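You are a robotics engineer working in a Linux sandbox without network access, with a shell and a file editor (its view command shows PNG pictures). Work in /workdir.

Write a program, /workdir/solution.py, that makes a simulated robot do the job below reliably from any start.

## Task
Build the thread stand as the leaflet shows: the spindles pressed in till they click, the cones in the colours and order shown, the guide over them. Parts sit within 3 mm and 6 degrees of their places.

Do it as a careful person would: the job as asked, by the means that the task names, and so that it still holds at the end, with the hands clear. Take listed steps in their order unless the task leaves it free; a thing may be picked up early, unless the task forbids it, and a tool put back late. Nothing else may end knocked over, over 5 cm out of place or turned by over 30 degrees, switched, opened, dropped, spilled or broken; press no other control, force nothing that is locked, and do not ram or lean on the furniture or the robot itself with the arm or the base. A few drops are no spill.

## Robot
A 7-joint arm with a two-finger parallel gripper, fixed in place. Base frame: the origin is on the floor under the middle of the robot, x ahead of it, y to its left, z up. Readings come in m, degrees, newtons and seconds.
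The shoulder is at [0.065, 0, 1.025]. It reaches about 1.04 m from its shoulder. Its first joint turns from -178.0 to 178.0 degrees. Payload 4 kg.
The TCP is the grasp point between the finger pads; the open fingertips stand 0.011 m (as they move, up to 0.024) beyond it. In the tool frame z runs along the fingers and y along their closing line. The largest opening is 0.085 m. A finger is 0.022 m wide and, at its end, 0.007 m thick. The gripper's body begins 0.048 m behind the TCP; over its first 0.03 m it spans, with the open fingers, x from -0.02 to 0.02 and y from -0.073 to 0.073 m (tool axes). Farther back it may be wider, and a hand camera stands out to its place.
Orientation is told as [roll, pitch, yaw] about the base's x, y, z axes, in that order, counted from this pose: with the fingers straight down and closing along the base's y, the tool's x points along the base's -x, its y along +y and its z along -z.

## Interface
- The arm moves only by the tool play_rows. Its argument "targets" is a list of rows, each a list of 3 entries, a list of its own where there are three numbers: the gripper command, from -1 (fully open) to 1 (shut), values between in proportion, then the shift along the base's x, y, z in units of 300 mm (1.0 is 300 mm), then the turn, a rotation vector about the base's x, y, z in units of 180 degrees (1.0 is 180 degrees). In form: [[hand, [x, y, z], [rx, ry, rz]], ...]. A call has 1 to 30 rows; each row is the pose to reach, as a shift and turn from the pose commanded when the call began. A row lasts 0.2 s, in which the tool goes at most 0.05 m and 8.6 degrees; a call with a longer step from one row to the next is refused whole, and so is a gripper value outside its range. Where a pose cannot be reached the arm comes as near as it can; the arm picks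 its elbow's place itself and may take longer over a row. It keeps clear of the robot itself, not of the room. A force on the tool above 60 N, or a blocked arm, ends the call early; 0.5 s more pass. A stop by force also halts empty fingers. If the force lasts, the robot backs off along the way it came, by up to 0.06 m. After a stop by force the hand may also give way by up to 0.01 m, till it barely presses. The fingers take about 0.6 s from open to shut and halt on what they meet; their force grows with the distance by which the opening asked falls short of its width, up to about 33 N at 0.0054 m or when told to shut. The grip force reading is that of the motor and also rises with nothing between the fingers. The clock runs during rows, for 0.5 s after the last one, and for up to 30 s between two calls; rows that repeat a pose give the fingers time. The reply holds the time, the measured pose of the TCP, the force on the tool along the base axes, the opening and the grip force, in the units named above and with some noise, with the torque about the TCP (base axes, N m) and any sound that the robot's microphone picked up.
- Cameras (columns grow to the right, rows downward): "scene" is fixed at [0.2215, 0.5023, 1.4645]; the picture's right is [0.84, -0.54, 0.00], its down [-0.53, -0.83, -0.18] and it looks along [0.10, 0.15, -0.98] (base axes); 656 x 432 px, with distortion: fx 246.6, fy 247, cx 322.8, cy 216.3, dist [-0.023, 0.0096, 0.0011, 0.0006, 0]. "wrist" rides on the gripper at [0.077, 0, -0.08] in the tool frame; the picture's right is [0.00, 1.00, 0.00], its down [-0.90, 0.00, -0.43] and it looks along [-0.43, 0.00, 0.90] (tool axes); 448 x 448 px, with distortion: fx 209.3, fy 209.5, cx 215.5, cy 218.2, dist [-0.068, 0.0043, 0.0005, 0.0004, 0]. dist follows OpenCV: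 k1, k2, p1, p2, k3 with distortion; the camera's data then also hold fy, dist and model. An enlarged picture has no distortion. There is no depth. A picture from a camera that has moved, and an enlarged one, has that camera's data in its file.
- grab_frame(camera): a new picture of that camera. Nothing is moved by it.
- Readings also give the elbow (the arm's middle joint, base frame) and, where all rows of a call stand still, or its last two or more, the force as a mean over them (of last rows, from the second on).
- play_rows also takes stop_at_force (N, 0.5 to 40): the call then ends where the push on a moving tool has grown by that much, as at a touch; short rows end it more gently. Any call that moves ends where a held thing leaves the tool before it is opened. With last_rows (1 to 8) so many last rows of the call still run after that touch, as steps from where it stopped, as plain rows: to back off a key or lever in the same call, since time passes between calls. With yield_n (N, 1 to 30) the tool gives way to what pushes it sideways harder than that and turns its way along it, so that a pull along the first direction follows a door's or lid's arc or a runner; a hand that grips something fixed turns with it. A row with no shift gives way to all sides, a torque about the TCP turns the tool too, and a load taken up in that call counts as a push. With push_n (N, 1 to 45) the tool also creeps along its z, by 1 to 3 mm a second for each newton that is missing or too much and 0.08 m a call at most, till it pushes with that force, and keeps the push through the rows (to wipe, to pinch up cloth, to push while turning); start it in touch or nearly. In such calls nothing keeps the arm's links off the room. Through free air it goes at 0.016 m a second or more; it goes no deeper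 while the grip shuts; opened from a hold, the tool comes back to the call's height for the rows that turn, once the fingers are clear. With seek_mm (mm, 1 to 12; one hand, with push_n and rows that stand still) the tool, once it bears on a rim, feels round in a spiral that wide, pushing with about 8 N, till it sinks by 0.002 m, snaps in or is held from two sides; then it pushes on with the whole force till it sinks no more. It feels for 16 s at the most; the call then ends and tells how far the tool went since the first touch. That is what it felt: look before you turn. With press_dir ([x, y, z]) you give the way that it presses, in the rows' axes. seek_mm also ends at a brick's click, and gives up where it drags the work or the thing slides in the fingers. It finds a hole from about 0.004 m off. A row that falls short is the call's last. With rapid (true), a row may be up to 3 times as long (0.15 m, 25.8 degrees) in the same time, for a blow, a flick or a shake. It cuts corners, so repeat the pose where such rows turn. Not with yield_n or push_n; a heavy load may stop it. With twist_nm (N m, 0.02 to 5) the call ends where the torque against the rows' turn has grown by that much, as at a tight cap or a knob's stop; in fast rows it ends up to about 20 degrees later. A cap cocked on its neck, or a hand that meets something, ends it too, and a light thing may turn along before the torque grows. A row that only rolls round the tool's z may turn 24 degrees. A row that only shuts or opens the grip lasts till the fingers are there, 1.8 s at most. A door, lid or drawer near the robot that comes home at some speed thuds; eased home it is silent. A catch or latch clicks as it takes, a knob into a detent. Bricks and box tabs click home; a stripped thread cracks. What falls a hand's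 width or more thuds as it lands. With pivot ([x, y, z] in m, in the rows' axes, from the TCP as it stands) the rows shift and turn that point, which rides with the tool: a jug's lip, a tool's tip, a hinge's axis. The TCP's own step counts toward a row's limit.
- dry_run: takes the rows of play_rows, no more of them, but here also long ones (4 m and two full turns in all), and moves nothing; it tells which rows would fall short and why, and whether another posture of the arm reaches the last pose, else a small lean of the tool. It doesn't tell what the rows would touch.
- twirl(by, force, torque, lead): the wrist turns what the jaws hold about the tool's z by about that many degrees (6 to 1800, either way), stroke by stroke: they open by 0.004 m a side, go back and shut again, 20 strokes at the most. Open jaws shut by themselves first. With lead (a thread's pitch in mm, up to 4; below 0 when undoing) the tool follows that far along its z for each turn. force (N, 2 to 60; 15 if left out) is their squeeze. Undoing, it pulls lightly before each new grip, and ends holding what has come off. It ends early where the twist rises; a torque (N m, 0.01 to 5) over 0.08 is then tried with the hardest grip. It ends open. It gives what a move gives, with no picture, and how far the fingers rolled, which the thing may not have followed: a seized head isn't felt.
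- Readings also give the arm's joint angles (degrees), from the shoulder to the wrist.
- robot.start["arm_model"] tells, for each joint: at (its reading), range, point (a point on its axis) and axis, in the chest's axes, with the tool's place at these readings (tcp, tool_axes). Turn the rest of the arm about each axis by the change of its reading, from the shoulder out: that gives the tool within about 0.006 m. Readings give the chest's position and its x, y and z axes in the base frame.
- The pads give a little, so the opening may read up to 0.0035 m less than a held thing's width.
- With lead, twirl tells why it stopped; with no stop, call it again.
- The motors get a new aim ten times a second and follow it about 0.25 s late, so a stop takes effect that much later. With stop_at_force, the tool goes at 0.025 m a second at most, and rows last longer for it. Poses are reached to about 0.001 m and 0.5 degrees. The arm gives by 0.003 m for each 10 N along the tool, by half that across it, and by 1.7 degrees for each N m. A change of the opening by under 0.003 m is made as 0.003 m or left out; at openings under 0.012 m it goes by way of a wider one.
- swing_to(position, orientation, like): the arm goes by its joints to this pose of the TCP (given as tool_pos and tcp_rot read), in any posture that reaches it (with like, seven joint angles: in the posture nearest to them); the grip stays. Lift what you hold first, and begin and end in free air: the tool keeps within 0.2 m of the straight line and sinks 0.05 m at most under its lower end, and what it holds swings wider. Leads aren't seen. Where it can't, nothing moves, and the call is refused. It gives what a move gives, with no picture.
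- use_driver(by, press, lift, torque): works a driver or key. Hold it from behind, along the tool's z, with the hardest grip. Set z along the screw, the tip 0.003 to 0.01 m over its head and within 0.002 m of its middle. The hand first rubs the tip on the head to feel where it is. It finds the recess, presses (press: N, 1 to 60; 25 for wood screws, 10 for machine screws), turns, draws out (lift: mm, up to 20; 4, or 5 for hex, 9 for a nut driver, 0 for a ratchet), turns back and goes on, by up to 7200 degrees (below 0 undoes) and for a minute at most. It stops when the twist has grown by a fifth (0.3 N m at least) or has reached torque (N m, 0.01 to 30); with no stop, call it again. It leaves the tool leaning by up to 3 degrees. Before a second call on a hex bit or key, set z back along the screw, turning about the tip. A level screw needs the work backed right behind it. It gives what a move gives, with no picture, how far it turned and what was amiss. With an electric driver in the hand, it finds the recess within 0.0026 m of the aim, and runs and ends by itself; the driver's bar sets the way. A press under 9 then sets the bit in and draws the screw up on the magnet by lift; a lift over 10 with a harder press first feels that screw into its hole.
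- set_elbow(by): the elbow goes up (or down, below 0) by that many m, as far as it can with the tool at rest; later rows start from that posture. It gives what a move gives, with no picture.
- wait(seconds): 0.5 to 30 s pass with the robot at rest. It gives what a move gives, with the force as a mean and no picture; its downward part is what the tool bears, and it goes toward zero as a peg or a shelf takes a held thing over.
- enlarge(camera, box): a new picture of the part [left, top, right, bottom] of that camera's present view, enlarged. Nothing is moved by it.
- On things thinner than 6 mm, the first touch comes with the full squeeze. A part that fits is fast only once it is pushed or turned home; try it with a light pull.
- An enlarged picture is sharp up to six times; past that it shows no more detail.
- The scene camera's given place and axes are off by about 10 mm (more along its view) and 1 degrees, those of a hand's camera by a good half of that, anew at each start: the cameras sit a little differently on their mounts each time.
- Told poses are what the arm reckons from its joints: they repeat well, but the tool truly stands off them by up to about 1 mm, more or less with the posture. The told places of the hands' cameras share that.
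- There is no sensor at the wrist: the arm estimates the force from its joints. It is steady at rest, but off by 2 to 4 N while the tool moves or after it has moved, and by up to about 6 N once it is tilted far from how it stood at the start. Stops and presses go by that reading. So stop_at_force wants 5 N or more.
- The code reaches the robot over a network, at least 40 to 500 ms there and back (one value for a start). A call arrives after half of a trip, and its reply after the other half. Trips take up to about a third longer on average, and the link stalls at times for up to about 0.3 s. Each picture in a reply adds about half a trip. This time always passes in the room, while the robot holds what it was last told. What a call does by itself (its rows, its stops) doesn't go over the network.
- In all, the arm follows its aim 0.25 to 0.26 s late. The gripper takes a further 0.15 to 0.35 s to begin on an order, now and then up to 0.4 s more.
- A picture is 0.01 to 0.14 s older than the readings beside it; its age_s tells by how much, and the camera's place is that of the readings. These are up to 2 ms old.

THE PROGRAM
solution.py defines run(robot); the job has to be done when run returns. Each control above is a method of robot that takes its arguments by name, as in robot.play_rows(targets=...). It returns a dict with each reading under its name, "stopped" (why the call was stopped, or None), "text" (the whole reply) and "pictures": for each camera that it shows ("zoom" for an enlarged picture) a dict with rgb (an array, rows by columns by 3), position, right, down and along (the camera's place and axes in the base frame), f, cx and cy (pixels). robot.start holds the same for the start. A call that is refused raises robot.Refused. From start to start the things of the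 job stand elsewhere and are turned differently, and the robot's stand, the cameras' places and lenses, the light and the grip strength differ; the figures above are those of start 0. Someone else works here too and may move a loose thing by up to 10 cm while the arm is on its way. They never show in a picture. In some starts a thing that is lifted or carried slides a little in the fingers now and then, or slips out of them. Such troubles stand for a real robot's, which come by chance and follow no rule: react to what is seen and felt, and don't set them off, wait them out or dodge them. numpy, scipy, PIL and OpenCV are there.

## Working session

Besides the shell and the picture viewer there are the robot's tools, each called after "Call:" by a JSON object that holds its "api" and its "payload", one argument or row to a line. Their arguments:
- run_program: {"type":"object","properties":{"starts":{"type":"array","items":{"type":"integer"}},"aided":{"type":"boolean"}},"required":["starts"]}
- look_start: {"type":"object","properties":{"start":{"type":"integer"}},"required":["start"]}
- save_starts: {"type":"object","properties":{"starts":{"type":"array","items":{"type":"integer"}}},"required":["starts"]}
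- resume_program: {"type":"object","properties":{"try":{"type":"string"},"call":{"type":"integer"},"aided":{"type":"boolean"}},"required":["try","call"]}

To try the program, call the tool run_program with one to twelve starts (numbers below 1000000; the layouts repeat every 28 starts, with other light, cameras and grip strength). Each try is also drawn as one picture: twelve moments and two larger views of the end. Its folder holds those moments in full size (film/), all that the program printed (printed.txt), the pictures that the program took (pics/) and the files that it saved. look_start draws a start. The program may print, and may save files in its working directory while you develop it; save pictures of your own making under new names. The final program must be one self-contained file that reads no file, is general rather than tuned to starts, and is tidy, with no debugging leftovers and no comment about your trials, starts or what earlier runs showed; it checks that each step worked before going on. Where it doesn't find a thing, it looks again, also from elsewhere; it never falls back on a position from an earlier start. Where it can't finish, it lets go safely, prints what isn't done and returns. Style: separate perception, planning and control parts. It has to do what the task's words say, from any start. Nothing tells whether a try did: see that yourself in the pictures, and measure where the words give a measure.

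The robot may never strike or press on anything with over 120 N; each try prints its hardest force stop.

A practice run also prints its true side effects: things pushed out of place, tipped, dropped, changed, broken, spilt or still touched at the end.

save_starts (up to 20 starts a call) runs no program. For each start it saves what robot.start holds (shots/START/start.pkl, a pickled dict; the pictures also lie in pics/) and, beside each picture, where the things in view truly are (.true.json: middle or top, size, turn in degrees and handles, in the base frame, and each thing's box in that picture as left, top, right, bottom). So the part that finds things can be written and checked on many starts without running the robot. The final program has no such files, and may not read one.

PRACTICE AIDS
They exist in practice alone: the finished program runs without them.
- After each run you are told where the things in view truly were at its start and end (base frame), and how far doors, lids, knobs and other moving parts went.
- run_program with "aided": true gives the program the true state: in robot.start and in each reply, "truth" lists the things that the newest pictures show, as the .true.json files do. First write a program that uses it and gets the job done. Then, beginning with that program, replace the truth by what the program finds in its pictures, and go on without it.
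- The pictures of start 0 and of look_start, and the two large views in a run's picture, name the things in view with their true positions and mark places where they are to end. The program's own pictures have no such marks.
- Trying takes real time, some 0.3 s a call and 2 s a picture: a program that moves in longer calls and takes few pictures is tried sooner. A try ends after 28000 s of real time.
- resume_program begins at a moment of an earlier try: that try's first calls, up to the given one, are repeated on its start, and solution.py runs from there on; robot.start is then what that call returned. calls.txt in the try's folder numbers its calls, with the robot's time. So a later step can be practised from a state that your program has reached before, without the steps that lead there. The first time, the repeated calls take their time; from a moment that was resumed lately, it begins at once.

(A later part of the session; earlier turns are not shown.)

```bash
cd /workdir && cat src/d_search.py
```

```text
from c_vision import *  # LINK


def find_base(view):
    """The base's pose from one picture, by its colour, its size and its edges; None if it doesn't show."""
    logs = np.log(cv2.GaussianBlur(view.rgb, (0, 0), 1) + 8)
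    red, green, blue = np.moveaxis(logs - np.median(logs - logs.mean(-1, keepdims=True), axis=(0, 1)), -1, 0)
    found = []
    for least in (0.12, 0.25):
        teal = (np.minimum(green, blue) - red > least) & (np.abs(blue - green) < 0.22)
        teal = cv2.morphologyEx(teal.astype(np.uint8), cv2.MORPH_OPEN, np.ones((3, 3)))
        blobs = sorted(cv2.findContours(teal, cv2.RETR_EXTERNAL, cv2.CHAIN_APPROX_NONE)[0], key=cv2.contourArea)
        for blob in blobs[-4:]:
            rim = view.on_level(blob[:, 0], view.eye[2] - 1) - view.eye
            middle, sides, angle = cv2.minAreaRect(rim[:, :2].astype(np.float32))
            if not 2.1 * min(sides) < max(sides) < 3.5 * min(sides):
                continue
            top = view.eye + np.r_[middle, -1] * 2 * BASE_PLATE.half[0] / max(sides)
            for yaw in angle + 90 * (sides[1] > sides[0]) + np.array([0, 180]):
                frame = pose(top - UP * BASE_TOP * MM, turn(UP * yaw * DEG))
                found.append(locate([view], BASE, Guess(frame, (6, 6, 15, 1, 1, 2), frame)))
    frame, borne = max(found, key=lambda entry: entry[1], default=(None, 0))
    return pose(frame[:3, 3], axes_from(UP, frame[:3, 0])) if borne > 0.55 else None


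# Colours against white paper: the logs of red over green, of blue over green and of the brightness.
PALETTE = [("wood", 0.17, -0.35, -0.4), ("wood", 0.25, -0.42, -0.9), ("table", -0.15, -0.07, -0.4),
           ("table", -0.17, -0.09, -0.9), ("teal", -0.36, 0.07, -0.35), ("black", 0.02, 0.0, -1.35),
           ("white", 0.02, -0.03, -0.15), ("red", 0.8, -0.1, -1.1), ("yellow", 0.2, -0.8, -0.7),
           ("green", -0.42, -0.36, -1.2), ("blue", -0.24, 0.38, -1.2)]


def colour_names(logs):
    """The palette's nearest name for each colour, given as logs of its share of white."""
    weights = np.array([1, 1, 0.27], np.float32)
    seen = np.stack([logs[..., 0] - logs[..., 1], logs[..., 2] - logs[..., 1], logs.mean(-1)], axis=-1) * weights
    misses = [((seen - np.float32(colour) * weights) ** 2).sum(-1) for _, *colour in PALETTE]
    return np.array([name for name, *_ in PALETTE])[np.argmin(misses, axis=0)]


def find_leaflet(views, base):
    """The pose of the leaflet that stands behind the base; None if it doesn't show."""
    expected = base @ pose(np.array([30, 100, -4]) * MM)
    frame, borne = locate(views, LEAFLET, Guess(expected, (50, 25, 0.5, 0.1, 0.1, 4), expected))
    return frame if borne > 0.6 else None


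def on_leaflet(leaflet, spots):
    return apply(leaflet @ LEAFLET_FACE, np.asarray(spots) * MM)


def paper_white(views, leaflet):
    """The logs of the colour of the leaflet's bare paper."""
    points = on_leaflet(leaflet, [(x, y, 0) for x in range(-200, 201, 10) for y in range(10, 291, 10)])
    logs = np.vstack([view.sample(view.logs, view.project(points[view.shows(points)])) for view in views])
    return np.median(logs[logs.mean(1) > np.median(logs.mean(1))], axis=0)


def read_cone_order(view, leaflet):
    """The cones' colours from left to right in the leaflet's picture of the stand; None if they aren't clear."""
    white = paper_white([view], leaflet)
    patches = np.array(PICTURED_CONES)[:, None] + [(x, y, 0) for x in range(-3, 4) for y in range(-6, 7, 2)]
    readings = []
    for offset in itertools.product(range(-6, 7, 2), (-4, 0, 4), (0,)):
        points = on_leaflet(leaflet, patches + offset)
        if view.shows(points).all():
            names = colour_names(view.sample(view.logs, view.project(points)) - white)
            shares = np.array([(names == colour).mean(1) for colour in CONE_COLOURS])
            readings.append((shares.max(0).min(), [CONE_COLOURS[i] for i in shares.argmax(0)]))
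    clear, order = max(readings, default=(0, []))
    return order if clear > 0.7 and len(set(order)) == len(HOLES) else None


@lru_cache(maxsize=None)
def rest_pattern(kind, tilt):
    """A part lying on the origin at a tilt: its pose, points inside it (the first near its middle), points beside it."""
    shape, axes = kind.shape, turn(EX * tilt * DEG)
    frame = pose(np.r_[-(axes @ shape.middle)[:2], -(shape.corners @ axes[2]).min()], axes)
    cloud = np.random.default_rng(0).uniform(shape.low - 14 * MM, shape.high + 14 * MM, (30000, 3))
    depth = shape.distance(cloud)
    inside = apply(frame, cloud[depth < -1.5 * MM][:200])
    anchor = inside[np.linalg.norm(inside - inside.mean(0), axis=1).argmin()]
    beside = apply(frame, cloud[(6 * MM < depth) & (depth < 14 * MM)][:400])
    back = inverse(frame)
    beside = beside[~shape.hides(apply(back, UP * 10), apply(back, beside - UP * 0.3), 5 * MM)]
    centred = -anchor * (1, 1, 0)
    return shifted(frame, centred), np.vstack([anchor, inside[:19]]) + centred, beside[:14] + centred


def settled(kind, frame):
    """A measured pose, made upright or flat where it is nearly so."""
    middle, axes = apply(frame, kind.shape.middle), frame[:3, :3]
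    faces = np.array([axes[:, 0], -axes[:, 0], axes[:, 1], -axes[:, 1]])
    top = faces[faces[:, 2].argmax()]
    if angle_between(axes[:, 2], UP) < 4 * DEG:
        axes = axes_from(UP, axes[:, 0])
    elif kind.turns == 0:
        axes = axes_from(axes[:, 2], np.cross(UP, axes[:, 2]))
    elif kind.turns == 4 and angle_between(top, UP) < 12 * DEG:
        axes = turn(axes[:, 2] * (np.cross(top, UP) @ axes[:, 2])) @ axes
    return pose(middle - axes @ kind.shape.middle, axes)


class Search:
    """Finds parts that rest on the table, by their colours and then by their edges in a few views."""
    PITCH = 6 * MM

    def __init__(self, views, world):
        self.views, self.world = views, world
        self.names = [colour_names(view.logs - view.camera.white) for view in views]
        xs, ys = np.meshgrid(*(np.arange(low, high, self.PITCH) for low, high in TABLE.corners[[0, -1], :2].T))
        self.grid = apply(world.table, np.stack([xs, ys, 0 * xs], axis=-1))
        self.grid[..., 2] = world.floor(self.grid) + 3 * MM

    def telling_pixels(self, view, colour):
        """Where a view shows the table, and nothing that is known and could be taken for a part of this colour."""
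        columns, rows = np.meshgrid(*(np.arange(3, size, 6) for size in view.size))
        points = view.on_level(np.stack([columns, rows], axis=-1), self.world.table[2, 3] + 2 * MM)
        shown = view.shows(points, self.world.things() + [(BASE, self.world.base)] * (colour == "teal"))
        if colour in ("white", "black", "steel"):
            shown &= TABLE.distance(apply(inverse(self.world.table), points - UP * 20 * MM)) < 0
        shown = cv2.erode(shown.reshape(rows.shape).astype(np.uint8), np.ones((2, 2)))
        return cv2.resize(shown, tuple(view.size), interpolation=cv2.INTER_NEAREST)

    def tints(self, colour):
        """For each view, how much its pixels look like the colour, and which of them count."""
        return [(cv2.GaussianBlur(np.float32(names == colour.replace("steel", "white")), (0, 0), 1),
                 self.telling_pixels(view, colour)) for view, names in zip(self.views, self.names)]

    def share(self, tints, points):
        """How much the views show a colour at sets of points (along the last axis but one)."""
        total, count = 0, 0.25 * points.shape[-2]
        for view, (tint, telling) in zip(self.views, tints):
            pixels = view.project(points)
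            shown = view.sample(telling, pixels) * view.frames(pixels)
            total, count = total + (view.sample(tint, pixels) * shown).sum(-1), count + shown.sum(-1)
        return total / count

    def likely_poses(self, kind, tints, tilt):
        """Poses at one tilt, apart from each other, that the colours speak for, with their scores, the best first."""
        frame, inside, beside = rest_pattern(kind, tilt)
        here = self.share(tints, (self.grid + inside[0])[..., None, :]).ravel()
        count = 60 if kind.turns else 1 if tilt % 180 == 0 else 8 if tilt < 45 else 36
        spots = self.grid.reshape(-1, 3)[np.argsort(-here)[:min(12000 // count, (here > 0.2).sum())]]
        frames = pose(spots[:, None], turn(np.arange(count)[:, None] * UP * 2 * np.pi / count)).reshape(-1, 4, 4)
        scores = self.share(tints, apply(frames, inside)) - 0.6 * self.share(tints, apply(frames, beside))
        frames, scores = frames[scores > 0.15] @ frame, scores[scores > 0.15]
        ends = apply(frames, kind.shape.middle + np.outer([-1, 1], UP * kind.shape.middle[2]))
        while scores.max(initial=0) > 0:
            best = scores.argmax()
            yield scores[best], frames[best]
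            scores = scores * (np.linalg.norm(ends - ends[best], axis=-1).max(1) > 28 * MM)

    def edge_score(self, shape, frame):
        seen = outlines(self.views, shape, frame, [(LEAFLET, self.world.leaflet)])
        near = [line.view.edge_near(line.pixels, line.across, 3 * MM / line.pixel_size) for line in seen]
        return np.concatenate(near).mean() if near else 0

    def is_free(self, kind, frame):
        return clearance(kind.shape.balls, frame, self.world.things()) > -6 * MM

    def guesses(self, kind, colour, count):
        """Where to look closer for so many parts of a kind and colour, each with its colour score."""
        tints = self.tints(colour)
        likely = [(score + self.edge_score(kind.shape, frame) + 0.1 * (tilt == kind.rests[0]), score, frame)
                  for tilt in kind.rests
                  for score, frame in itertools.islice(self.likely_poses(kind, tints, tilt), 4 + 2 * count)]
        for _, score, frame in sorted(likely, key=lambda entry: -entry[0])[:2 + 3 * count]:
            yield score, Guess(frame, (5, 5, 6, 6, 6, 5), apply(frame, kind.shape.middle))

    def accept(self, kind, colour, guesses):
        """Adds to the world the best of the guesses that the views bear out, as long as such parts are missing."""
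        found = [(score, *locate(self.views, kind.shape, guess, self.world.bodies()))
                 for score, guess in guesses if self.is_free(kind, guess.frame)]
        for _, frame, borne in sorted(found, key=lambda entry: -0.3 * entry[0] - entry[2]):
            shown = support(self.views, kind.shape, frame, self.world.things())[1]
            if (kind, colour) in self.world.missing() and borne > 0.45 and shown > 0.5 and self.is_free(kind, frame):
                self.world.parts.append(Part(kind, colour, settled(kind, frame)))

    def find_in_seats(self):
        """Finds missing parts that sit in their seats."""
        for seat in self.world.next_seats():
            part = Part(seat.kind, seat.colour, self.world.place_of(seat))
            if (seat.kind, seat.colour) in self.world.missing() and is_seated(self.views, self.world, part):
                self.world.parts.append(part)
                seat.part = part

    def find_missing(self):
        self.find_in_seats()
        if (SPINDLES, "steel") in self.world.missing():
            racked = self.world.base @ pose(np.array(RACK_HOLES) * MM)
            self.accept(SPINDLES, "steel", [(1, Guess(frame, (1, 1, 1, 1, 1, 0.1), frame)) for frame in racked])
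        for (kind, colour), count in Counter(self.world.missing()).items():
            self.accept(kind, colour, self.guesses(kind, colour, count))


def relocate(views, world, part):
    """Corrects the pose of a part at rest. Returns whether the views show it there or close by."""
    for spread in ((2.5, 2.5, 2, 2, 2, 3), (10, 10, 5, 8, 8, 10)):
        frame, borne = locate(views, part.kind.shape, Guess(part.pose, spread, part.middle), world.bodies(part))
        if borne > 0.5:
            frame = settled(part.kind, frame)
            part.pose = frame if part.kind.turns else pose(frame[:3, 3], axes_from(frame[:3, 2], part.pose[:3, 0]))
            return True
    return False


def vanished(view, world):
    """The loose parts that a view should show well and doesn't."""
    gone = []
    for part in world.loose():
        shape, covers = part.kind.shape, world.bodies(part)
        if view.pixel_size(part.middle) < 1.6 * MM and support([view], shape, part.pose, covers)[1] > 0.6:
            if locate([view], shape, Guess(part.pose, (3, 3, 2, 1, 1, 2), part.middle), covers)[1] < 0.3:
                gone.append(part)
    return gone


def is_seated(views, world, part):
    """Whether the views show a part at the pose that it is given, to within the play of what bears it."""
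    sway = 2 + 12 * (part.pose - world.base)[2, 3]
    guess = Guess(part.pose, (sway, sway, 2, 2, 2, 2), part.pose)
    frame, borne = locate(views, part.kind.shape, guess, world.bodies(part))
    off = step_of(inverse(part.pose) @ frame)
    if borne < 0.4 or np.hypot(*off[:2]) > 2.2 * sway * MM or abs(off[2]) > 4 * MM or np.linalg.norm(off[3:]) > 7 * DEG:
        return False
    if part.kind is MASTS:
        part.pose = frame
    return True


def locate_in_hand(views, shape, held, just_gripped=False):
    """The pose in the tool's frame of a held part, near the given one; None if it doesn't show.

    The hand's camera can hardly tell a shift along its line of sight. So a part counts as being at the height at
    which it rested when just gripped, and later as having slid straight down if at all, or swung about the pads.
    """
    tool = views[-1].tool
    views, expected = [view.carried(tool) for view in views], tool @ held
    pads = pose(tool[:3, 3], axes_from(UP, np.cross(tool[:3, 1], UP)))
    if just_gripped:
        frame, borne = locate(views, shape, Guess(expected, (1.5, 0.7, 0.3, 1, 2, 1), pads))
    else:
        slides = np.outer([-4, -8, -12, -16], np.r_[UP, 0, 0, 0]) * MM
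        frame, borne = locate(views, shape, Guess(expected, (0.25, 0.4, 7, 0.7, 2, 0.7), pads), starts=slides)
    if borne < 0.55:
        swung = locate(views, shape, Guess(expected, (6, 2, 10, 3, 20, 3), pads))
        frame, borne = swung if swung[1] > borne + 0.1 else (frame, borne)
    return inverse(tool) @ frame if borne > 0.45 else None


def track_base(views, world, spread, without=None):
    """Corrects the pose of the base and of what it carries. Returns whether the views show it."""
    frame, borne = locate(views, BASE, Guess(world.base, spread, world.base), world.things(without))
    if borne > 0.45:
        world.move_base(frame)
    return borne > 0.45


def locate_mouth(views, world, seat, held_part):
    """Corrects the pose of whatever bears a seat, from close views of its mouth. Returns whether they show it."""
    if seat.carrier is None:
        return track_base(views, world, (1.5, 1.5, 1.5, 0.05, 0.05, 0.2), held_part)
    carrier = seat.carrier.part
    lean = 1.5 if carrier.kind is MASTS else 0.4
    guess = Guess(carrier.pose, (1.5, 1.5, 1.5, lean, lean, 2), carrier.pose)
    frame, borne = locate(views, carrier.kind.shape, guess, world.bodies(held_part, carrier))
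    if borne > 0.4:
        carrier.pose = frame
    return borne > 0.4
```

```bash
cd /workdir && cat src/e_planning.py
```

```text
from d_search import *  # LINK

# ======================================================================================================
# Planning
# ======================================================================================================

DOWNWARD = np.diag([1.0, -1.0, -1.0])    # tool axes with the fingers down and the camera toward +x
ROW_SHIFT, ROW_TURN = 46 * MM, 8 * DEG   # longest step of a row
HOVER = 70 * MM                          # how far the hand stands back along its fingers to look at a part
LIFT = 45 * MM                           # straight rise after taking a part, and height of arrival over its place
GAP = 12 * MM                            # room kept in transit
CRUISE = 125 * MM                        # least height over the board in transit: above any loose part
OPEN_TO_LEAVE = 13                       # opening beyond a part's width, mm
# Ways to come at a part: opening beyond its width and offset along the closing line (mm), and a demerit.
CENTRED = ((20, 0, 0), (13, 0, 0.6), (7, 0, 1.1))
OFF_CENTRE = ((25, 9, 1.0), (25, -9, 1.0))
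POLE = np.array([-0.072, 0.15])          # the upright on the robot's stand, which the elbow has to keep away from


class Kinematics:
    """The arm's joints, after the model that the robot gives."""

    def __init__(self, start):
        model = start["arm_model"]
        chest = pose(start["chest position"], np.transpose(start["chest axes"]))
        self.zero, self.limits = np.radians(model["at"]), np.radians(model["range"])
        self.limits[3, 0] += 10 * DEG
        self.points, self.axes = apply(chest, model["point"]), unit(np.array(model["axis"]) @ chest[:3, :3].T)
        self.tool = chest @ pose(model["tcp"], np.transpose(model["tool_axes"]))
        self.shoulder = self.points[1]
        self.upper, self.fore, self.hand = np.linalg.norm(
            np.diff([*self.points[1::2], self.tool[:3, 3]], axis=0), axis=1)

    def forward(self, joints):
        """The tool's pose, and a point and the direction of each joint's axis."""
        turns = turn(self.axes * (joints - self.zero)[:, None])
        steps = pose(self.points - (turns @ self.points[..., None])[..., 0], turns)
        links = np.array(list(itertools.accumulate(steps, np.matmul)))
        points, axes = (links[:, :3, :3] @ np.stack([self.points, self.axes])[..., None])[..., 0]
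        return links[-1] @ self.tool, points + links[:, :3, 3], axes

    def toward(self, joints, target):
        """The least change of the joints that brings the tool to a nearby target, to first order."""
        tool, points, axes = self.forward(joints)
        rates = np.c_[np.cross(axes, tool[:3, 3] - points), 0.3 * axes].T
        error = np.r_[target[:3, 3] - tool[:3, 3], 0.3 * turn_between(tool, target)]
        return rates.T @ np.linalg.solve(rates @ rates.T + 1e-5 * np.eye(6), error)

    def follow(self, joints, tools):
        """The joints along closely spaced tool poses; None if they come near a limit or have to swerve."""
        path, least = [], np.minimum(self.freedom(joints) - 0.1, 1)
        for tool in tools:
            step = self.toward(joints, tool)
            joints = joints + step
            joints = joints + self.toward(joints, tool)
            if (self.freedom(joints) < least).any() or np.abs(step).max() > 28 * DEG:
                return None
            path.append(joints)

    def freedom(self, joints):
        """How far each joint is from its limits and the upper arm from the pole; 1 is just enough."""
        upper_arm = np.linspace(self.shoulder, self.forward(joints)[1][3], 6)
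        from_pole = np.linalg.norm(upper_arm[:, :2] - POLE, axis=1).min()
        from_limits = np.minimum(joints - self.limits[:, 0], self.limits[:, 1] - joints)
        return np.r_[from_limits / (6 * DEG), (from_pole - 115 * MM) / (22 * MM)]

    def posture(self, tool):
        """Joints for a tool pose with the elbow high and swung away from the pole."""
        way = tool[:3, 3] - self.shoulder
        joints = np.r_[np.arctan2(way[1], way[0]) - 40 * DEG, np.radians([24, -52, 90, 20, 60, 0])]
        path = self.follow(joints, self.sweep([self.forward(joints)[0], tool]))
        return None if path is None else path[-1]

    def links(self, joints):
        """Balls (x, y, z, radius) along the forearm and the upper arm's lower end."""
        points = self.forward(joints)[1]
        return np.c_[points[3] + (points[5] - points[3]) * np.linspace(0, 1, 6)[:, None], np.full(6, 60 * MM)]

    def bearing(self, tools):
        """Tool poses as place, lean of the fingers from straight down (x, y), and the camera's heading, unwrapped
        such that a blend of two bearings never rolls the camera past the robot, where the last joint ends."""
        way = tools[..., :3, 2]
        lean = unit(np.cross(-UP, way)) * angle_between(-UP, way)[..., None]
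        front = (turn(-lean) @ tools[..., :3, :1])[..., 0]
        out = tools[..., :3, 3] - self.shoulder
        outward = np.arctan2(out[..., 1], out[..., 0])
        roll = (np.arctan2(front[..., 1], front[..., 0]) - outward + np.pi) % (2 * np.pi) - np.pi
        return np.concatenate([tools[..., :3, 3], lean[..., :2], (outward + roll)[..., None]], axis=-1), roll

    def sweep(self, stops, eased=False, pace=1.0):
        """Tool poses, a row apart, through the given ones (the first left out); eased ones start and end gently."""
        poses = []
        for a, b in itertools.pairwise(self.bearing(np.array(stops))[0]):
            rows = max(np.linalg.norm((b - a)[:3]) / (ROW_SHIFT * pace), np.linalg.norm((b - a)[3:]) / ROW_TURN)
            count = int(np.ceil(1.5 * rows + 0.6 if eased else rows + 1e-6))
            shares = np.arange(1, count + 1)[:, None] / count
            mix = a + (b - a) * (shares ** 2 * (3 - 2 * shares) if eased else shares)
            poses.append(pose(mix[:, :3], turn(mix[:, 3:] * (1, 1, 0)) @ turn(mix[:, 3:] * UP) @ DOWNWARD))
        return np.concatenate(poses)

    def strain(self, tools):
        """How awkward tool poses are for the arm: about 0 at ease, 1 and more near its limits, infinite beyond."""
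        ray = tools[..., :3, 3] - self.hand * tools[..., :3, 2] - self.shoulder
        reach = np.linalg.norm(ray, axis=-1)
        dip = np.arccos(np.clip((self.fore ** 2 + reach ** 2 - self.upper ** 2) / (2 * self.fore * reach), -1, 1))
        forearm = (turn(unit(np.cross(UP, ray)) * dip[..., None]) @ ray[..., None])[..., 0]
        bend, roll = angle_between(forearm, tools[..., :3, 2]), np.abs(self.bearing(tools)[1])
        full = self.upper + self.fore
        shares = np.stack([(reach - 0.88 * full) / (0.105 * full), (0.40 - reach) / 0.12, (bend / DEG - 80) / 30,
                           (0.30 - np.hypot(ray[..., 0], ray[..., 1])) / 0.14, (roll / DEG - 60) / 108])
        cost = 1.5 * (np.maximum(shares, 0) ** 2).sum(0) + np.maximum(1 - bend / (25 * DEG), 0) + 0.1 * roll
        return np.where(shares.max(0) < 1, cost, np.inf)


def lowest(balls, frames):
    """For each frame, the height of the lowest point of its balls."""
    return (apply(frames, balls[:, :3])[..., 2] - balls[:, 3]).min(-1)


@dataclass
class Load:
    """What moves with the tool: the hand at an opening (mm), and perhaps a part at a pose in the tool's frame."""
    width: float
    part: Part = None
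    held: np.ndarray = None

    @property
    def balls(self):
        balls = hand_shape(int(round(self.width))).balls
        if self.part is None:
            return balls
        carried = self.part.kind.shape.balls
        return np.vstack([balls, np.c_[apply(self.held, carried[:, :3]), carried[:, 3]]])


@dataclass
class Grip:
    """A way to hold a part: the tool's pose in the part's frame, the part's width there (mm), and a demerit."""
    tool: np.ndarray
    width: float
    cost: float = 0.0


@lru_cache(maxsize=None)
def grips_for(kind):
    """All grips in which nothing but the pads touches the part, the best first."""
    grips = []
    tilts = kind.tilt + np.r_[-210:-20:12, -18:19:6, 28:140:10]
    for (height, width, demerit), tilt, bite in itertools.product(kind.holds, tilts * DEG, kind.bites):
        sine, cosine = max(abs(np.sin(tilt)), 1e-6), abs(np.cos(tilt))
        overlap = min(12, (bite - 11 * cosine) / sine)
        if abs(tilt) > 155 * DEG or bite < 8 * sine * cosine or overlap < -9 or (overlap == 12 and bite < 12):
            continue
        axes = turn(-EY * tilt) @ DOWNWARD
        cost = abs(tilt / DEG - kind.tilt) / 25 + (tilt < -10 * DEG) + demerit + 3 * (bite < max(kind.bites))
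        for side in (90, 270) if kind.turns == 1 else (90,):
            tool = turn_about_z(side * DEG) @ raised(pose(UP * height * MM, axes), (overlap - fingertip(width)) * MM)
            if clearance(hand_shape(width + 4).balls, tool, [(kind.shape, np.eye(4))]) > 0.4 * MM:
                grips.append(Grip(tool, width, cost))
    return sorted(grips, key=lambda grip: grip.cost)


def likenesses(kind, either_end=False):
    """The turns in its own frame after which a part looks the same."""
    count = kind.turns or 24
    turns = turn_about_z(np.arange(count) * 2 * np.pi / count)
    if either_end and kind.reversible:
        return np.concatenate([turns, pose(2 * kind.shape.middle, turn(EX * np.pi)) @ turns])
    return turns


@dataclass
class Transfer:
    """A way to bring a part to a seat: the grip, the opening to come with (mm), and the tool poses at both ends."""
    part: Part
    seat: Seat
    grip: Grip
    opening: float
    take: np.ndarray
    leave: np.ndarray
    cost: float

    @property
    def load(self):
        return Load(self.grip.width, self.part, inverse(self.grip.tool))


class Planner:
    """Chooses grips, viewpoints and ways for the arm among the known things."""

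    def __init__(self, kinematics, world):
        self.arm, self.world = kinematics, world
        column, pole = Shape(lathe([(0, 130), (1085, 130)])), Shape(lathe([(0, 25), (2000, 25)]))
        self.robot_body = [(column, np.eye(4)), (pole, pose([*POLE, 0]))]

    def obstacles(self, *without):
        return self.world.bodies(*without) + self.world.unknown() + self.robot_body

    def hub(self):
        """A tool pose high over the table, and the arm's best posture there."""
        out = unit((apply(self.world.base, BOARD.centre) - self.arm.shoulder) * (1, 1, 0))
        place = (self.arm.shoulder + 0.48 * out) * (1, 1, 0) + UP * (self.world.base[2, 3] + 360 * MM)
        tool = pose(place, axes_from(-UP, out))
        return tool, self.arm.posture(tool)

    def route(self, joints, start, goal, load):
        """A free way from one tool pose to another, as its stops and the joints at its end; None if there is none."""
        bodies, balls = self.obstacles(load.part), load.balls
        at_ends = min(clearance(balls, np.array([start, goal]), bodies).min() - 1.5 * MM, GAP)
        far = np.linalg.norm((goal - start)[:2, 3]) > 80 * MM
        for stops in self.detours(start, goal, balls):
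            sweeps = [self.arm.sweep(pair, pace=0.35) for pair in itertools.pairwise(stops)]
            level = np.concatenate(sweeps[1:-1] or sweeps)
            if far and lowest(balls, level).min() < self.world.base[2, 3] + CRUISE:
                continue
            if (clearance(balls, level, bodies).min() < (GAP if far else at_ends)
                    or clearance(balls, np.concatenate([sweeps[0], sweeps[-1]]), bodies).min() < at_ends):
                continue
            path = self.follow(joints, stops)
            if path is not None:
                return stops[1:], path[-1]
        return None

    def detours(self, start, goal, balls):
        """Ways to try: straight, then up, across and down with the balls ever higher, with or without a bend."""
        yield [start, goal]
        middle = self.arm.sweep([start, goal], pace=0.2)
        tools = np.array([start, middle[len(middle) // 2], goal])
        bottoms = lowest(balls, tools)
        outward = unit((tools[1, :3, 3] - self.arm.shoulder) * (1, 1, 0)) * 110 * MM
        bends = (None, np.zeros(3), self.world.base[:3, 1] * -70 * MM, outward, -outward)
        for rise, k in sorted(itertools.product(np.r_[0:120:20, 120:330:40] * MM, range(len(bends))),
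                              key=lambda way: way[0] + min(way[1], 2) * 35 * MM):
            over = shifted(tools, np.outer(bottoms[::2].max() + rise - bottoms, UP))
            stops = [start, over[0], *([shifted(over[1], bends[k])] if k else []), over[2], goal]
            if np.isfinite(self.arm.strain(np.array(stops[1:-1]))).all() or rise == 0:
                yield stops

    def follow(self, joints, stops):
        """The joints along straight moves through the stops, if the arm gets there with its links clear."""
        path = self.arm.follow(joints, self.arm.sweep(stops))
        if path is None:
            return None
        links = np.vstack([self.arm.links(joints) for joints in path[::-2]])
        return path if clearance(links, np.eye(4), self.world.bodies() + self.world.unknown()) > GAP else None

    def viewpoints(self, aim, eye, roll, mount):
        """Tool poses, best first, from which the camera looks at a point from about the given place.

        roll: wished heading of the camera's side of the hand, counted from the way out from the robot.
        mount: the camera's pose in the tool's frame.
        """
        swerves = np.array(list(itertools.product(np.r_[-36:37:12] * DEG, repeat=2)))
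        swerves, spins, scales = (np.array(a) for a in zip(*itertools.product(
            swerves, np.arange(18) * 20 * DEG, (1.0, 0.85, 1.15))))
        axes = axes_from(aim - eye, EX) @ turn(np.c_[swerves, 0 * spins]) @ turn(spins[:, None] * UP)
        places = aim - axes[..., 2] * np.linalg.norm(aim - eye) * scales[:, None]
        tools = pose(places, axes @ turn(EX * -13 * DEG)) @ inverse(mount)
        cost = (self.arm.strain(tools) + (swerves ** 2).sum(1) / (18 * DEG) ** 2 + 5 * np.abs(scales - 1)
                + ((self.arm.bearing(tools)[1] - roll) / (40 * DEG)) ** 2)
        tools = tools[np.argsort(cost)[:min(200, np.isfinite(cost).sum())]]
        if not len(tools):
            return tools
        return tools[clearance(Load(85).balls, tools, self.obstacles()) > 1.5 * GAP]

    def sights(self, load, leave, seat, view_from):
        """Two tool poses, apart from each other and near the seat's mouth, that show it beside the held part."""
        mouth = self.world.mouth_of(seat) + heading(np.arange(8) * np.pi / 4) * 8 * MM
        back = unit((mouth.mean(0) - view_from(leave).eye) * (1, 1, 0))
        axes = np.array([np.cross(UP, back), back, UP]) * MM
        chosen = []
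        for side in (1, -1):
            offsets = np.array(list(itertools.product(side * np.r_[20, 10, 0, 32], np.r_[0:61:12], (14, 28, 42))))
            tools = shifted(leave, UP * seat.entry + offsets @ axes)
            room = clearance(load.balls, tools, self.obstacles(load.part))
            cost = np.abs(offsets - (20 * side, 0, 0)) @ (1.5, 1, 0.7) + 1e3 * (room < 8 * MM)
            cost += 1e3 * np.isinf(self.arm.strain(tools))
            for k, tool in enumerate(tools):
                covers = [(load.part.kind.shape, tool @ load.held)]
                cost[k] += 150 * (1 - view_from(tool).shows(mouth, covers).mean())
            chosen.append(tools[cost.argmin()] if cost.min() < 1e3 else shifted(leave, UP * (seat.entry + GAP)))
        return chosen

    def stances(self, tools, width, opening, lift, part):
        """A demerit for each tool pose at which to take or leave a part (infinite: impossible).

        The hand has to come and go along its fingers at the opening, and to rise by `lift` while it holds.
        """
        backed = np.stack([raised(tools, -back) for back in np.linspace(0, HOVER, 4)], axis=1)
        lifted = np.stack([shifted(tools, UP * lift * share) for share in (0, 0.15, 0.5, 1)], axis=1)
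        cost = np.max([self.arm.strain(poses) for poses in (tools, backed[:, -1], lifted[:, -1])], axis=0)
        for bodies, wanted, weight in ((self.world.fixtures(), 4 * MM, 0.6),
                                       (self.world.things(part) + self.robot_body, 12 * MM, 5.0)):
            for hand, poses in ((Load(width + opening), backed), (Load(width), lifted)):
                left = np.flatnonzero(np.isfinite(cost))
                if len(left):
                    room = clearance(hand.balls, poses[left], bodies, wanted).min(1)
                    cost[left] += np.where(room > 0.25 * wanted, weight * (1 - room / wanted) ** 2, np.inf)
        return cost

    def takings(self, grip, part):
        """The best ways to take a part by a grip, as (demerit, tool pose, opening).

        A lying part may be taken off centre: the closing fingers then push it clear of its neighbours.
        """
        centred = part.pose @ likenesses(part.kind, either_end=True) @ grip.tool
        openings, offsets, demerits = np.transpose(CENTRED + OFF_CENTRE * bool(abs(part.pose[2, 2]) < 0.3))
        tools = centred @ pose(np.outer(offsets, EY) * MM)[:, None]
        costs = demerits[:, None] + [self.stances(poses, grip.width, opening, LIFT, part)
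                                     for poses, opening in zip(tools, openings)]
        best = costs.argmin(0)
        return [(costs[best[k], k], tools[best[k], k], openings[best[k]])
                for k in np.argsort(costs.min(0))[:4] if np.isfinite(costs[best[k], k])]

    def leavings(self, grip, part, seat):
        """The best ways to leave a part, held by a grip, in a seat, as (demerit, tool pose)."""
        tools = self.world.place_of(seat) @ likenesses(part.kind) @ grip.tool
        costs = self.stances(tools, grip.width, OPEN_TO_LEAVE, seat.entry + LIFT, part)
        return [(costs[k], tools[k]) for k in np.argsort(costs)[:6] if np.isfinite(costs[k])]

    def pressings(self, part):
        """Tool poses, the best first, at which the shut fingertips stand on the top of an upright part."""
        top = pose(UP * part.kind.shape.high[2])
        tips = [raised(top @ pose(axes=turn(-EY * tilt * DEG) @ DOWNWARD), -fingertip(0) * MM) for tilt in (0, 7, 14)]
        tools = part.pose @ likenesses(part.kind) @ np.array(tips)[:, None]
        costs = [self.stances(poses, 0, 0, 0, part) + k for k, poses in enumerate(tools)]
        return tools.reshape(-1, 4, 4)[np.argsort(np.ravel(costs))[:np.isfinite(costs).sum()]]

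    def swing(self, start, goal):
        return np.linalg.norm(np.diff(self.arm.bearing(np.array([start, goal]))[0][:, 3:], axis=0))

    def transfers(self, parts, seats, slack=0.8):
        """Ways to bring any of the parts, which are of one kind, to a seat for its colour, the best first."""
        found = []
        for grip in grips_for(seats[0].kind):
            if len(found) > 30 and grip.cost > min(way.cost for way in found) + slack:
                break
            leavings = {}
            for part in parts:
                for (take_cost, take, opening), seat in itertools.product(self.takings(grip, part), seats):
                    if not seat.takes(part):
                        continue
                    if seat not in leavings:
                        leavings[seat] = self.leavings(grip, part, seat)[:3]
                    found += [Transfer(part, seat, grip, opening, take, leave,
                                       grip.cost + take_cost + leave_cost + 0.15 * self.swing(take, leave))
                              for leave_cost, leave in leavings[seat]]
        return sorted(found, key=lambda way: way.cost)

    def parkings(self, part):
        """Free, level places on the board for a part, in each way that it can rest, as seats."""
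        xs, ys = np.meshgrid(*(np.arange(low + 30 * MM, high, 25 * MM) for low, high in BOARD.corners[[0, -1], :2].T))
        spots = apply(self.world.base, np.c_[xs.ravel(), ys.ravel(), 0 * xs.ravel()])
        bodies = self.world.things(part) + [(FITTINGS, self.world.base), (BASE, self.world.base)]
        shape, places = part.kind.shape, []
        for tilt in part.kind.parks:
            for yaw in np.arange(8 if tilt % 180 or part.kind.turns else 1) * 45 * DEG:
                frames = pose(spots) @ turn_about_z(yaw) @ rest_pattern(part.kind, tilt)[0]
                corners = apply(inverse(self.world.base) @ frames, shape.corners) - BOARD.centre
                inland = (BOARD.half - np.abs(corners))[..., :2].min((1, 2))
                room = np.minimum(clearance(shape.balls, frames, bodies, 80 * MM), 2 * inland + 10 * MM)
                for _ in range(2 if tilt % 180 else 5):
                    if room.max() > 12 * MM:
                        places.append(frames[room.argmax()])
                        room[np.linalg.norm(spots - spots[room.argmax()], axis=1) < 90 * MM] = 0
        return [Seat(part.kind, part.colour, inverse(self.world.base) @ place, entry=GAP) for place in places]

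    def preparations(self, part, seats):
        """Ways to park a part, or a neighbour in its way, after which it is easier to seat; demerits count both."""
        wanted = [other for other in self.world.loose() if self.world.wants(other)]
        bodies = [(part.kind.shape, part.pose)]
        ways = []
        for mover in (other for other in wanted if clearance(other.kind.shape.balls, other.pose, bodies) < 25 * MM):
            onward, resting = {}, mover.pose
            for way in self.transfers([mover], self.parkings(mover), slack=2.0):
                if way.seat not in onward and len(onward) < 14:
                    mover.pose = self.world.place_of(way.seat)
                    onward[way.seat] = min((then.cost for then in self.transfers([part], seats)), default=np.inf)
                    mover.pose = resting
                way.cost += onward.get(way.seat, np.inf)
                ways += [way] if np.isfinite(way.cost) else []
        return ways

    def options(self, parts, seats):
        """What to do next for the seats: direct transfers, and preparations where those are awkward; the best first."""
        ways = self.transfers(parts, seats)
        easy = [way for way in ways if way.cost < 7]
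        yield from easy[:25]
        yield from sorted(ways[len(easy):] + self.preparations(parts[0], seats), key=lambda way: way.cost)[:60]

    def rehearse(self, joints, tool, way):
        """Whether the arm, from these joints, can carry out the whole of a transfer."""
        hover, lifted = raised(way.take, -HOVER), shifted(way.take, UP * LIFT)
        coming = self.route(joints, tool, hover, Load(way.grip.width + way.opening))
        taking = coming and self.follow(coming[1], [hover, way.take, lifted])
        return taking is not None and self.delivers(taking[-1], lifted, way.leave, way.seat, way.load)

    def delivers(self, joints, tool, leave, seat, load):
        above = shifted(leave, UP * (seat.entry + LIFT))
        going = self.route(joints, tool, above, load)
        return going is not None and self.follow(going[1], [above, leave, raised(leave, -HOVER)]) is not None

    def delivery(self, joints, tool, load, seats):
        """The best seat for the held part that the arm can serve, and the tool's pose there; None if there is none."""
        grip = Grip(inverse(load.held), load.width)
        ways = [(cost + 1.5 * self.swing(tool, leave), seat, leave)
                for seat in seats for cost, leave in self.leavings(grip, load.part, seat)]
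        for _, seat, leave in sorted(ways, key=lambda way: way[0])[:12]:
            if self.delivers(joints, tool, leave, seat, load):
                return seat, leave
        return None

    def aligned(self, tool, load, seat):
        """The tool pose, turned least from the given one, at which the held part sits in a seat."""
        place, now = self.world.place_of(seat), tool @ load.held
        if seat.kind.turns:
            frames = place @ likenesses(seat.kind)
            return frames[np.linalg.norm(turn_between(now, frames), axis=1).argmin()] @ inverse(load.held)
        return pose(place[:3, 3], axes_from(place[:3, 2], now[:3, 0])) @ inverse(load.held)
```

```bash
cd /workdir && cat src/f_control.py
```

```text
from e_planning import *  # LINK

# ======================================================================================================
# Control
# ======================================================================================================

READ_AXES = np.diag([-1.0, 1.0, -1.0])   # the tool's axes where its orientation reads 0, 0, 0
FULL_WIDTH = 85                          # the fingers' largest opening, mm
OVER = 6 * MM                            # how far over a seat's mouth the felt way down begins
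# Where to try a mouth, one place after the other: at its middle, then on two rings round it.
HOPS = np.vstack([np.zeros(3), heading(np.arange(6) * 60 * DEG) * 1.8 * MM,
                  heading((np.arange(6) + 0.5) * 60 * DEG) * 3.2 * MM])


class Setback(Exception):
    """A step didn't work out, and can be tried again after a new look."""


class Arm:
    """Moves the tool and the fingers, and keeps the latest readings.

    aim, opening: the commanded pose and the commanded opening (mm); pose, width: the measured ones.
    offset: the steady shift and turn, in base axes, from the pose that is read to the one that the camera tells.
    """

    def __init__(self, robot):
        self.robot, self.kinematics = robot, Kinematics(robot.start)
        self.clicked, self.held_width, self.offset = False, None, np.zeros((2, 3))
        self.note(robot.start)
        self.aim, self.opening = self.pose, FULL_WIDTH

    def note(self, reply):
        axes = Rotation.from_euler("xyz", reply["tcp_rot"], degrees=True).as_matrix() @ READ_AXES
        self.reading, self.joints = pose(reply["tool_pos"], axes), np.radians(reply["joint angles"])
        self.width, self.force = reply["width"] / MM, np.array(reply["wrist_force"])
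        self.stopped = reply["stopped"] or ("out of reach" if "out of reach" in reply.get("text", "") else None)
        self.clicked |= "snap" in str(reply.get("heard"))

    def call(self, control, **arguments):
        try:
            self.note(control(**arguments))
        except self.robot.Refused as refusal:
            raise Setback(f"the robot refused a move ({refusal})") from refusal

    @property
    def pose(self):
        return pose(self.reading[:3, 3] + self.offset[0], turn(self.offset[1]) @ self.reading[:3, :3])

    @property
    def holds(self):
        return self.held_width is not None and self.width > 0.35 * self.held_width

    def off(self, tool):
        return np.linalg.norm((self.pose - tool)[:3, 3])

    def play(self, tools, **options):
        """Runs through tool poses that are a row apart. Returns whether it got to the last one without a stop."""
        fingers = float(1 - 2 * self.opening / FULL_WIDTH)
        for first in range(0, len(tools), 30):
            batch = tools[first:first + 30]
            shifts, turns = (batch[:, :3, 3] - self.aim[:3, 3]) / 0.3, turn_between(self.aim, batch) / np.pi
            rows = [[fingers, shift.tolist(), turn_.tolist()] for shift, turn_ in zip(shifts, turns)]
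            self.call(self.robot.play_rows, targets=rows, **options)
            self.aim = self.pose if self.stopped else batch[-1]
            if self.held_width is not None and not self.holds:
                raise Setback("the part slipped out of the fingers")
            if self.stopped:
                return False
        return True

    def move(self, stops, pace=1.0, fingers_first=False):
        """Goes through the stops in free air and comes to rest."""
        stops = [self.aim] + [b for a, b in itertools.pairwise([self.aim, *stops]) if np.abs(a - b).max() > 1e-5]
        tools = self.kinematics.sweep(stops, eased=True, pace=pace) if len(stops) > 1 else np.array(stops)
        if not self.play(np.array([self.aim] * fingers_first + [*tools, tools[-1]])) or self.off(tools[-1]) > 7 * MM:
            reason = self.stopped or "it touched something"
            self.back_off([stops[0], *tools])
            raise Setback(f"the arm was held up ({reason})")
        gap = (self.pose - self.aim)[:3, 3]
        self.aim = shifted(self.aim, gap if np.linalg.norm(gap) > 2.5 * MM else 0.25 * gap)

    def back_off(self, tools):
        """Goes back a little along the tool poses that it has just failed to run through."""
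        gaps = np.array([self.off(tool) for tool in tools])
        passed = [tool for tool, gap in zip(tools[:gaps.argmin()], gaps) if gap > 20 * MM]
        if self.play(self.kinematics.sweep([self.aim, passed[-1] if passed else tools[0]], eased=True, pace=0.5)):
            self.aim = self.pose

    def feel(self, start, way, depths, force):
        """Goes to a nearby pose and from there through the depths along a direction, till it meets the force."""
        tools = [*self.kinematics.sweep([self.aim, start]), *shifted(start, np.multiply.outer(depths, way))]
        free = self.play(np.array(tools), stop_at_force=force)
        if not free:
            self.aim = shifted(start, way * ((self.pose - start)[:3, 3] @ way))
        return free

    def shift(self, by):
        """A short straight step, in touch or not."""
        self.play(np.array([shifted(self.aim, by)] * 2))

    def ease_off(self):
        """Stops pushing on what the tool touches."""
        if self.off(self.aim) > 2.5 * MM:
            self.move([self.pose], pace=0.3)

    def shut(self):
        self.opening = 0
        self.play(np.array([self.aim] * 2))

    def wait(self, seconds):
        self.call(self.robot.wait, seconds=seconds)

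    def swing(self, tool, joints):
        """Goes by the joints to a pose and a posture."""
        angles = Rotation.from_matrix(tool[:3, :3] @ READ_AXES).as_euler("xyz", degrees=True)
        self.call(self.robot.swing_to, position=tool[:3, 3].tolist(), orientation=angles.tolist(),
                  like=np.degrees(joints).tolist())
        self.aim = tool if self.off(tool) < 2.5 * MM else self.pose


def creep(length, slowly=0.0):
    """Depths for a felt move over a length, in short steps over its first stretch."""
    return np.r_[np.arange(2 * MM, slowly, 2 * MM), np.linspace(slowly, length, int((length - slowly) / (20 * MM)) + 2)[1:]]


class Hand:
    """The moves that are made in touch with things."""
    TOUCH = 7           # force that counts as a touch, N
    PUSH = 16           # push that a gripped part bears without sliding in the fingers, N
    FIRM = 50           # hardest push with the fingertips, N

    def __init__(self, arm):
        self.arm = arm

    def height_over(self, tool):
        return self.arm.pose[2, 3] - tool[2, 3]

    def take(self, tool, width):
        """From where it hovers, grips a part of this width (mm) at a tool pose and lifts it."""
        arm, hover, opening = self.arm, raised(tool, -HOVER), self.arm.opening
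        arm.feel(hover, tool[:3, 2], creep(HOVER), self.TOUCH)
        if arm.off(tool) > 3 * MM:
            arm.move([hover], pace=0.5)
            raise Setback("the hand met something on its way to the part")
        arm.shut()
        if not max(width - 9, 0.35 * width) < arm.width < width + 5:
            self.let_go(opening)
            raise Setback("the fingers didn't close on the part")
        arm.held_width = width
        if not arm.feel(arm.aim, UP, creep(LIFT), 2 * self.TOUCH) and arm.holds:
            arm.move([tool], pace=0.3)
            self.let_go(opening)
            raise Setback("the part is caught on something")

    def let_go(self, opening):
        """Opens to a width (mm) and backs away along the fingers."""
        arm = self.arm
        arm.ease_off()
        arm.opening, arm.held_width = min(opening, FULL_WIDTH), None
        arm.move([raised(arm.aim, -HOVER)], pace=0.6, fingers_first=True)

    def lower(self, tool, entry, foot):
        """Lowers the held part along the upright line through a tool pose, until it bears on something.

        foot: the part's lower end in the tool's frame, which is kept on its line though the tool leans a little.
        """
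        arm = self.arm
        lean = (arm.aim - arm.pose)[:3, :3] @ foot
        start = pose(tool[:3, 3] + lean + UP * (entry + OVER), arm.aim[:3, :3])
        arm.feel(start, -UP, creep(OVER + entry + 16 * MM, slowly=2 * OVER), self.TOUCH)

    def insert(self, tool, seat, foot, tries):
        """From over its mouth, brings the held part into a seat, where the tool has this pose."""
        arm, arm.clicked = self.arm, False
        for hop in HOPS[:tries]:
            self.lower(shifted(tool, hop), seat.entry, foot)
            if arm.clicked or self.height_over(tool) < seat.entry - 5 * MM:
                break
            arm.move([shifted(arm.aim, UP * (min(seat.entry, 15 * MM) + OVER))], pace=0.5)
        else:
            raise Setback(f"the {seat.name} didn't find its way in")
        if not arm.clicked and (seat.kind.clicks or self.height_over(tool) > 3 * MM):
            arm.feel(arm.aim, -UP, creep(self.height_over(tool) + 26 * MM, slowly=14 * MM), self.PUSH)
        if not arm.clicked and self.height_over(tool) > 4 * MM:
            if arm.feel(arm.aim, UP, creep(seat.entry + 2 * GAP - self.height_over(tool)), self.PUSH):
                raise Setback(f"the {seat.name} didn't go home")

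    def press(self, tool):
        """From over a tool pose, pushes straight down with the shut fingertips, till it clicks or at the hardest.

        Returns whether what it pressed on is now as low as the pose says.
        """
        arm, arm.clicked, unloaded = self.arm, False, self.arm.force
        above = arm.aim
        arm.feel(above, -UP, creep(self.height_over(tool) + 12 * MM), self.TOUCH)
        start = arm.pose
        for _ in range(16):
            missing = self.FIRM - (arm.force - unloaded)[2]
            if arm.clicked or missing < 1 or self.height_over(tool) < -7 * MM:
                break
            arm.shift((start - arm.pose)[:3, 3] * (1, 1, 0) - UP * np.clip(0.6 * missing, 1.5, 5) * MM)
        arm.ease_off()
        home = arm.clicked or abs(self.height_over(tool)) < 2.5 * MM
        arm.move([above], pace=0.5)
        return home


class Eyes:
    """Takes pictures with the hand's camera and the fixed one."""

    def __init__(self, robot, arm):
        self.robot, self.arm, self.camera = robot, arm, Camera()
        self.pairs = []     # for each picture so far, the tool's pose as read and the camera's as told
        self.latest = self.view(robot.start["pictures"]["wrist"])

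    @property
    def mount(self):
        """The hand camera's pose in the tool's frame."""
        return inverse(self.latest.tool) @ self.latest.pose

    def hand(self):
        return hand_shape(int(round(self.arm.width)))

    def from_pose(self, tool):
        """A stand-in for the view from a tool pose, to tell what it would show."""
        return self.latest.carried(tool, self.hand())

    def view(self, picture):
        view = View(picture, self.camera)
        self.pairs.append((self.arm.reading, view.told))
        told_mount, self.arm.offset = reconcile(*np.swapaxes(self.pairs, 0, 1))
        view.tool = view.told @ inverse(told_mount)
        view.covers = [(self.hand(), view.tool)]
        return view

    def look(self):
        self.latest = self.view(self.robot.grab_frame(camera="wrist")["pictures"]["wrist"])
        return self.latest

    def look_closely(self, points, detail=0.0):
        """An enlarged picture that holds the points, with pixels no finer than `detail` (m) there."""
        view = self.from_pose(self.arm.pose)
        pixels = np.clip(view.project(points), 0, view.size)
        finest = detail / view.pixel_size(points.mean(0)) * view.size.min()
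        side = int(np.clip(max(np.ptp(pixels, axis=0).max() + 24, finest), view.size.min() / 5.5, view.size.min()))
        corner = np.clip((pixels.min(0) + pixels.max(0) - side) / 2, 0, view.size - side).astype(int)
        reply = self.robot.enlarge(camera="wrist", box=[*corner.tolist(), *(corner + side).tolist()])
        return self.view(reply["pictures"]["zoom"])

    def look_at(self, kind, frame):
        """A whole picture and, where its pixels are too coarse for a part at this pose, an enlarged one."""
        views = [self.look()]
        if kind.fine:
            views.append(self.look_closely(apply(frame, kind.shape.corners), kind.detail * MM))
        return views

    def look_from_above(self):
        return View(self.robot.grab_frame(camera="scene")["pictures"]["scene"], Camera())
```

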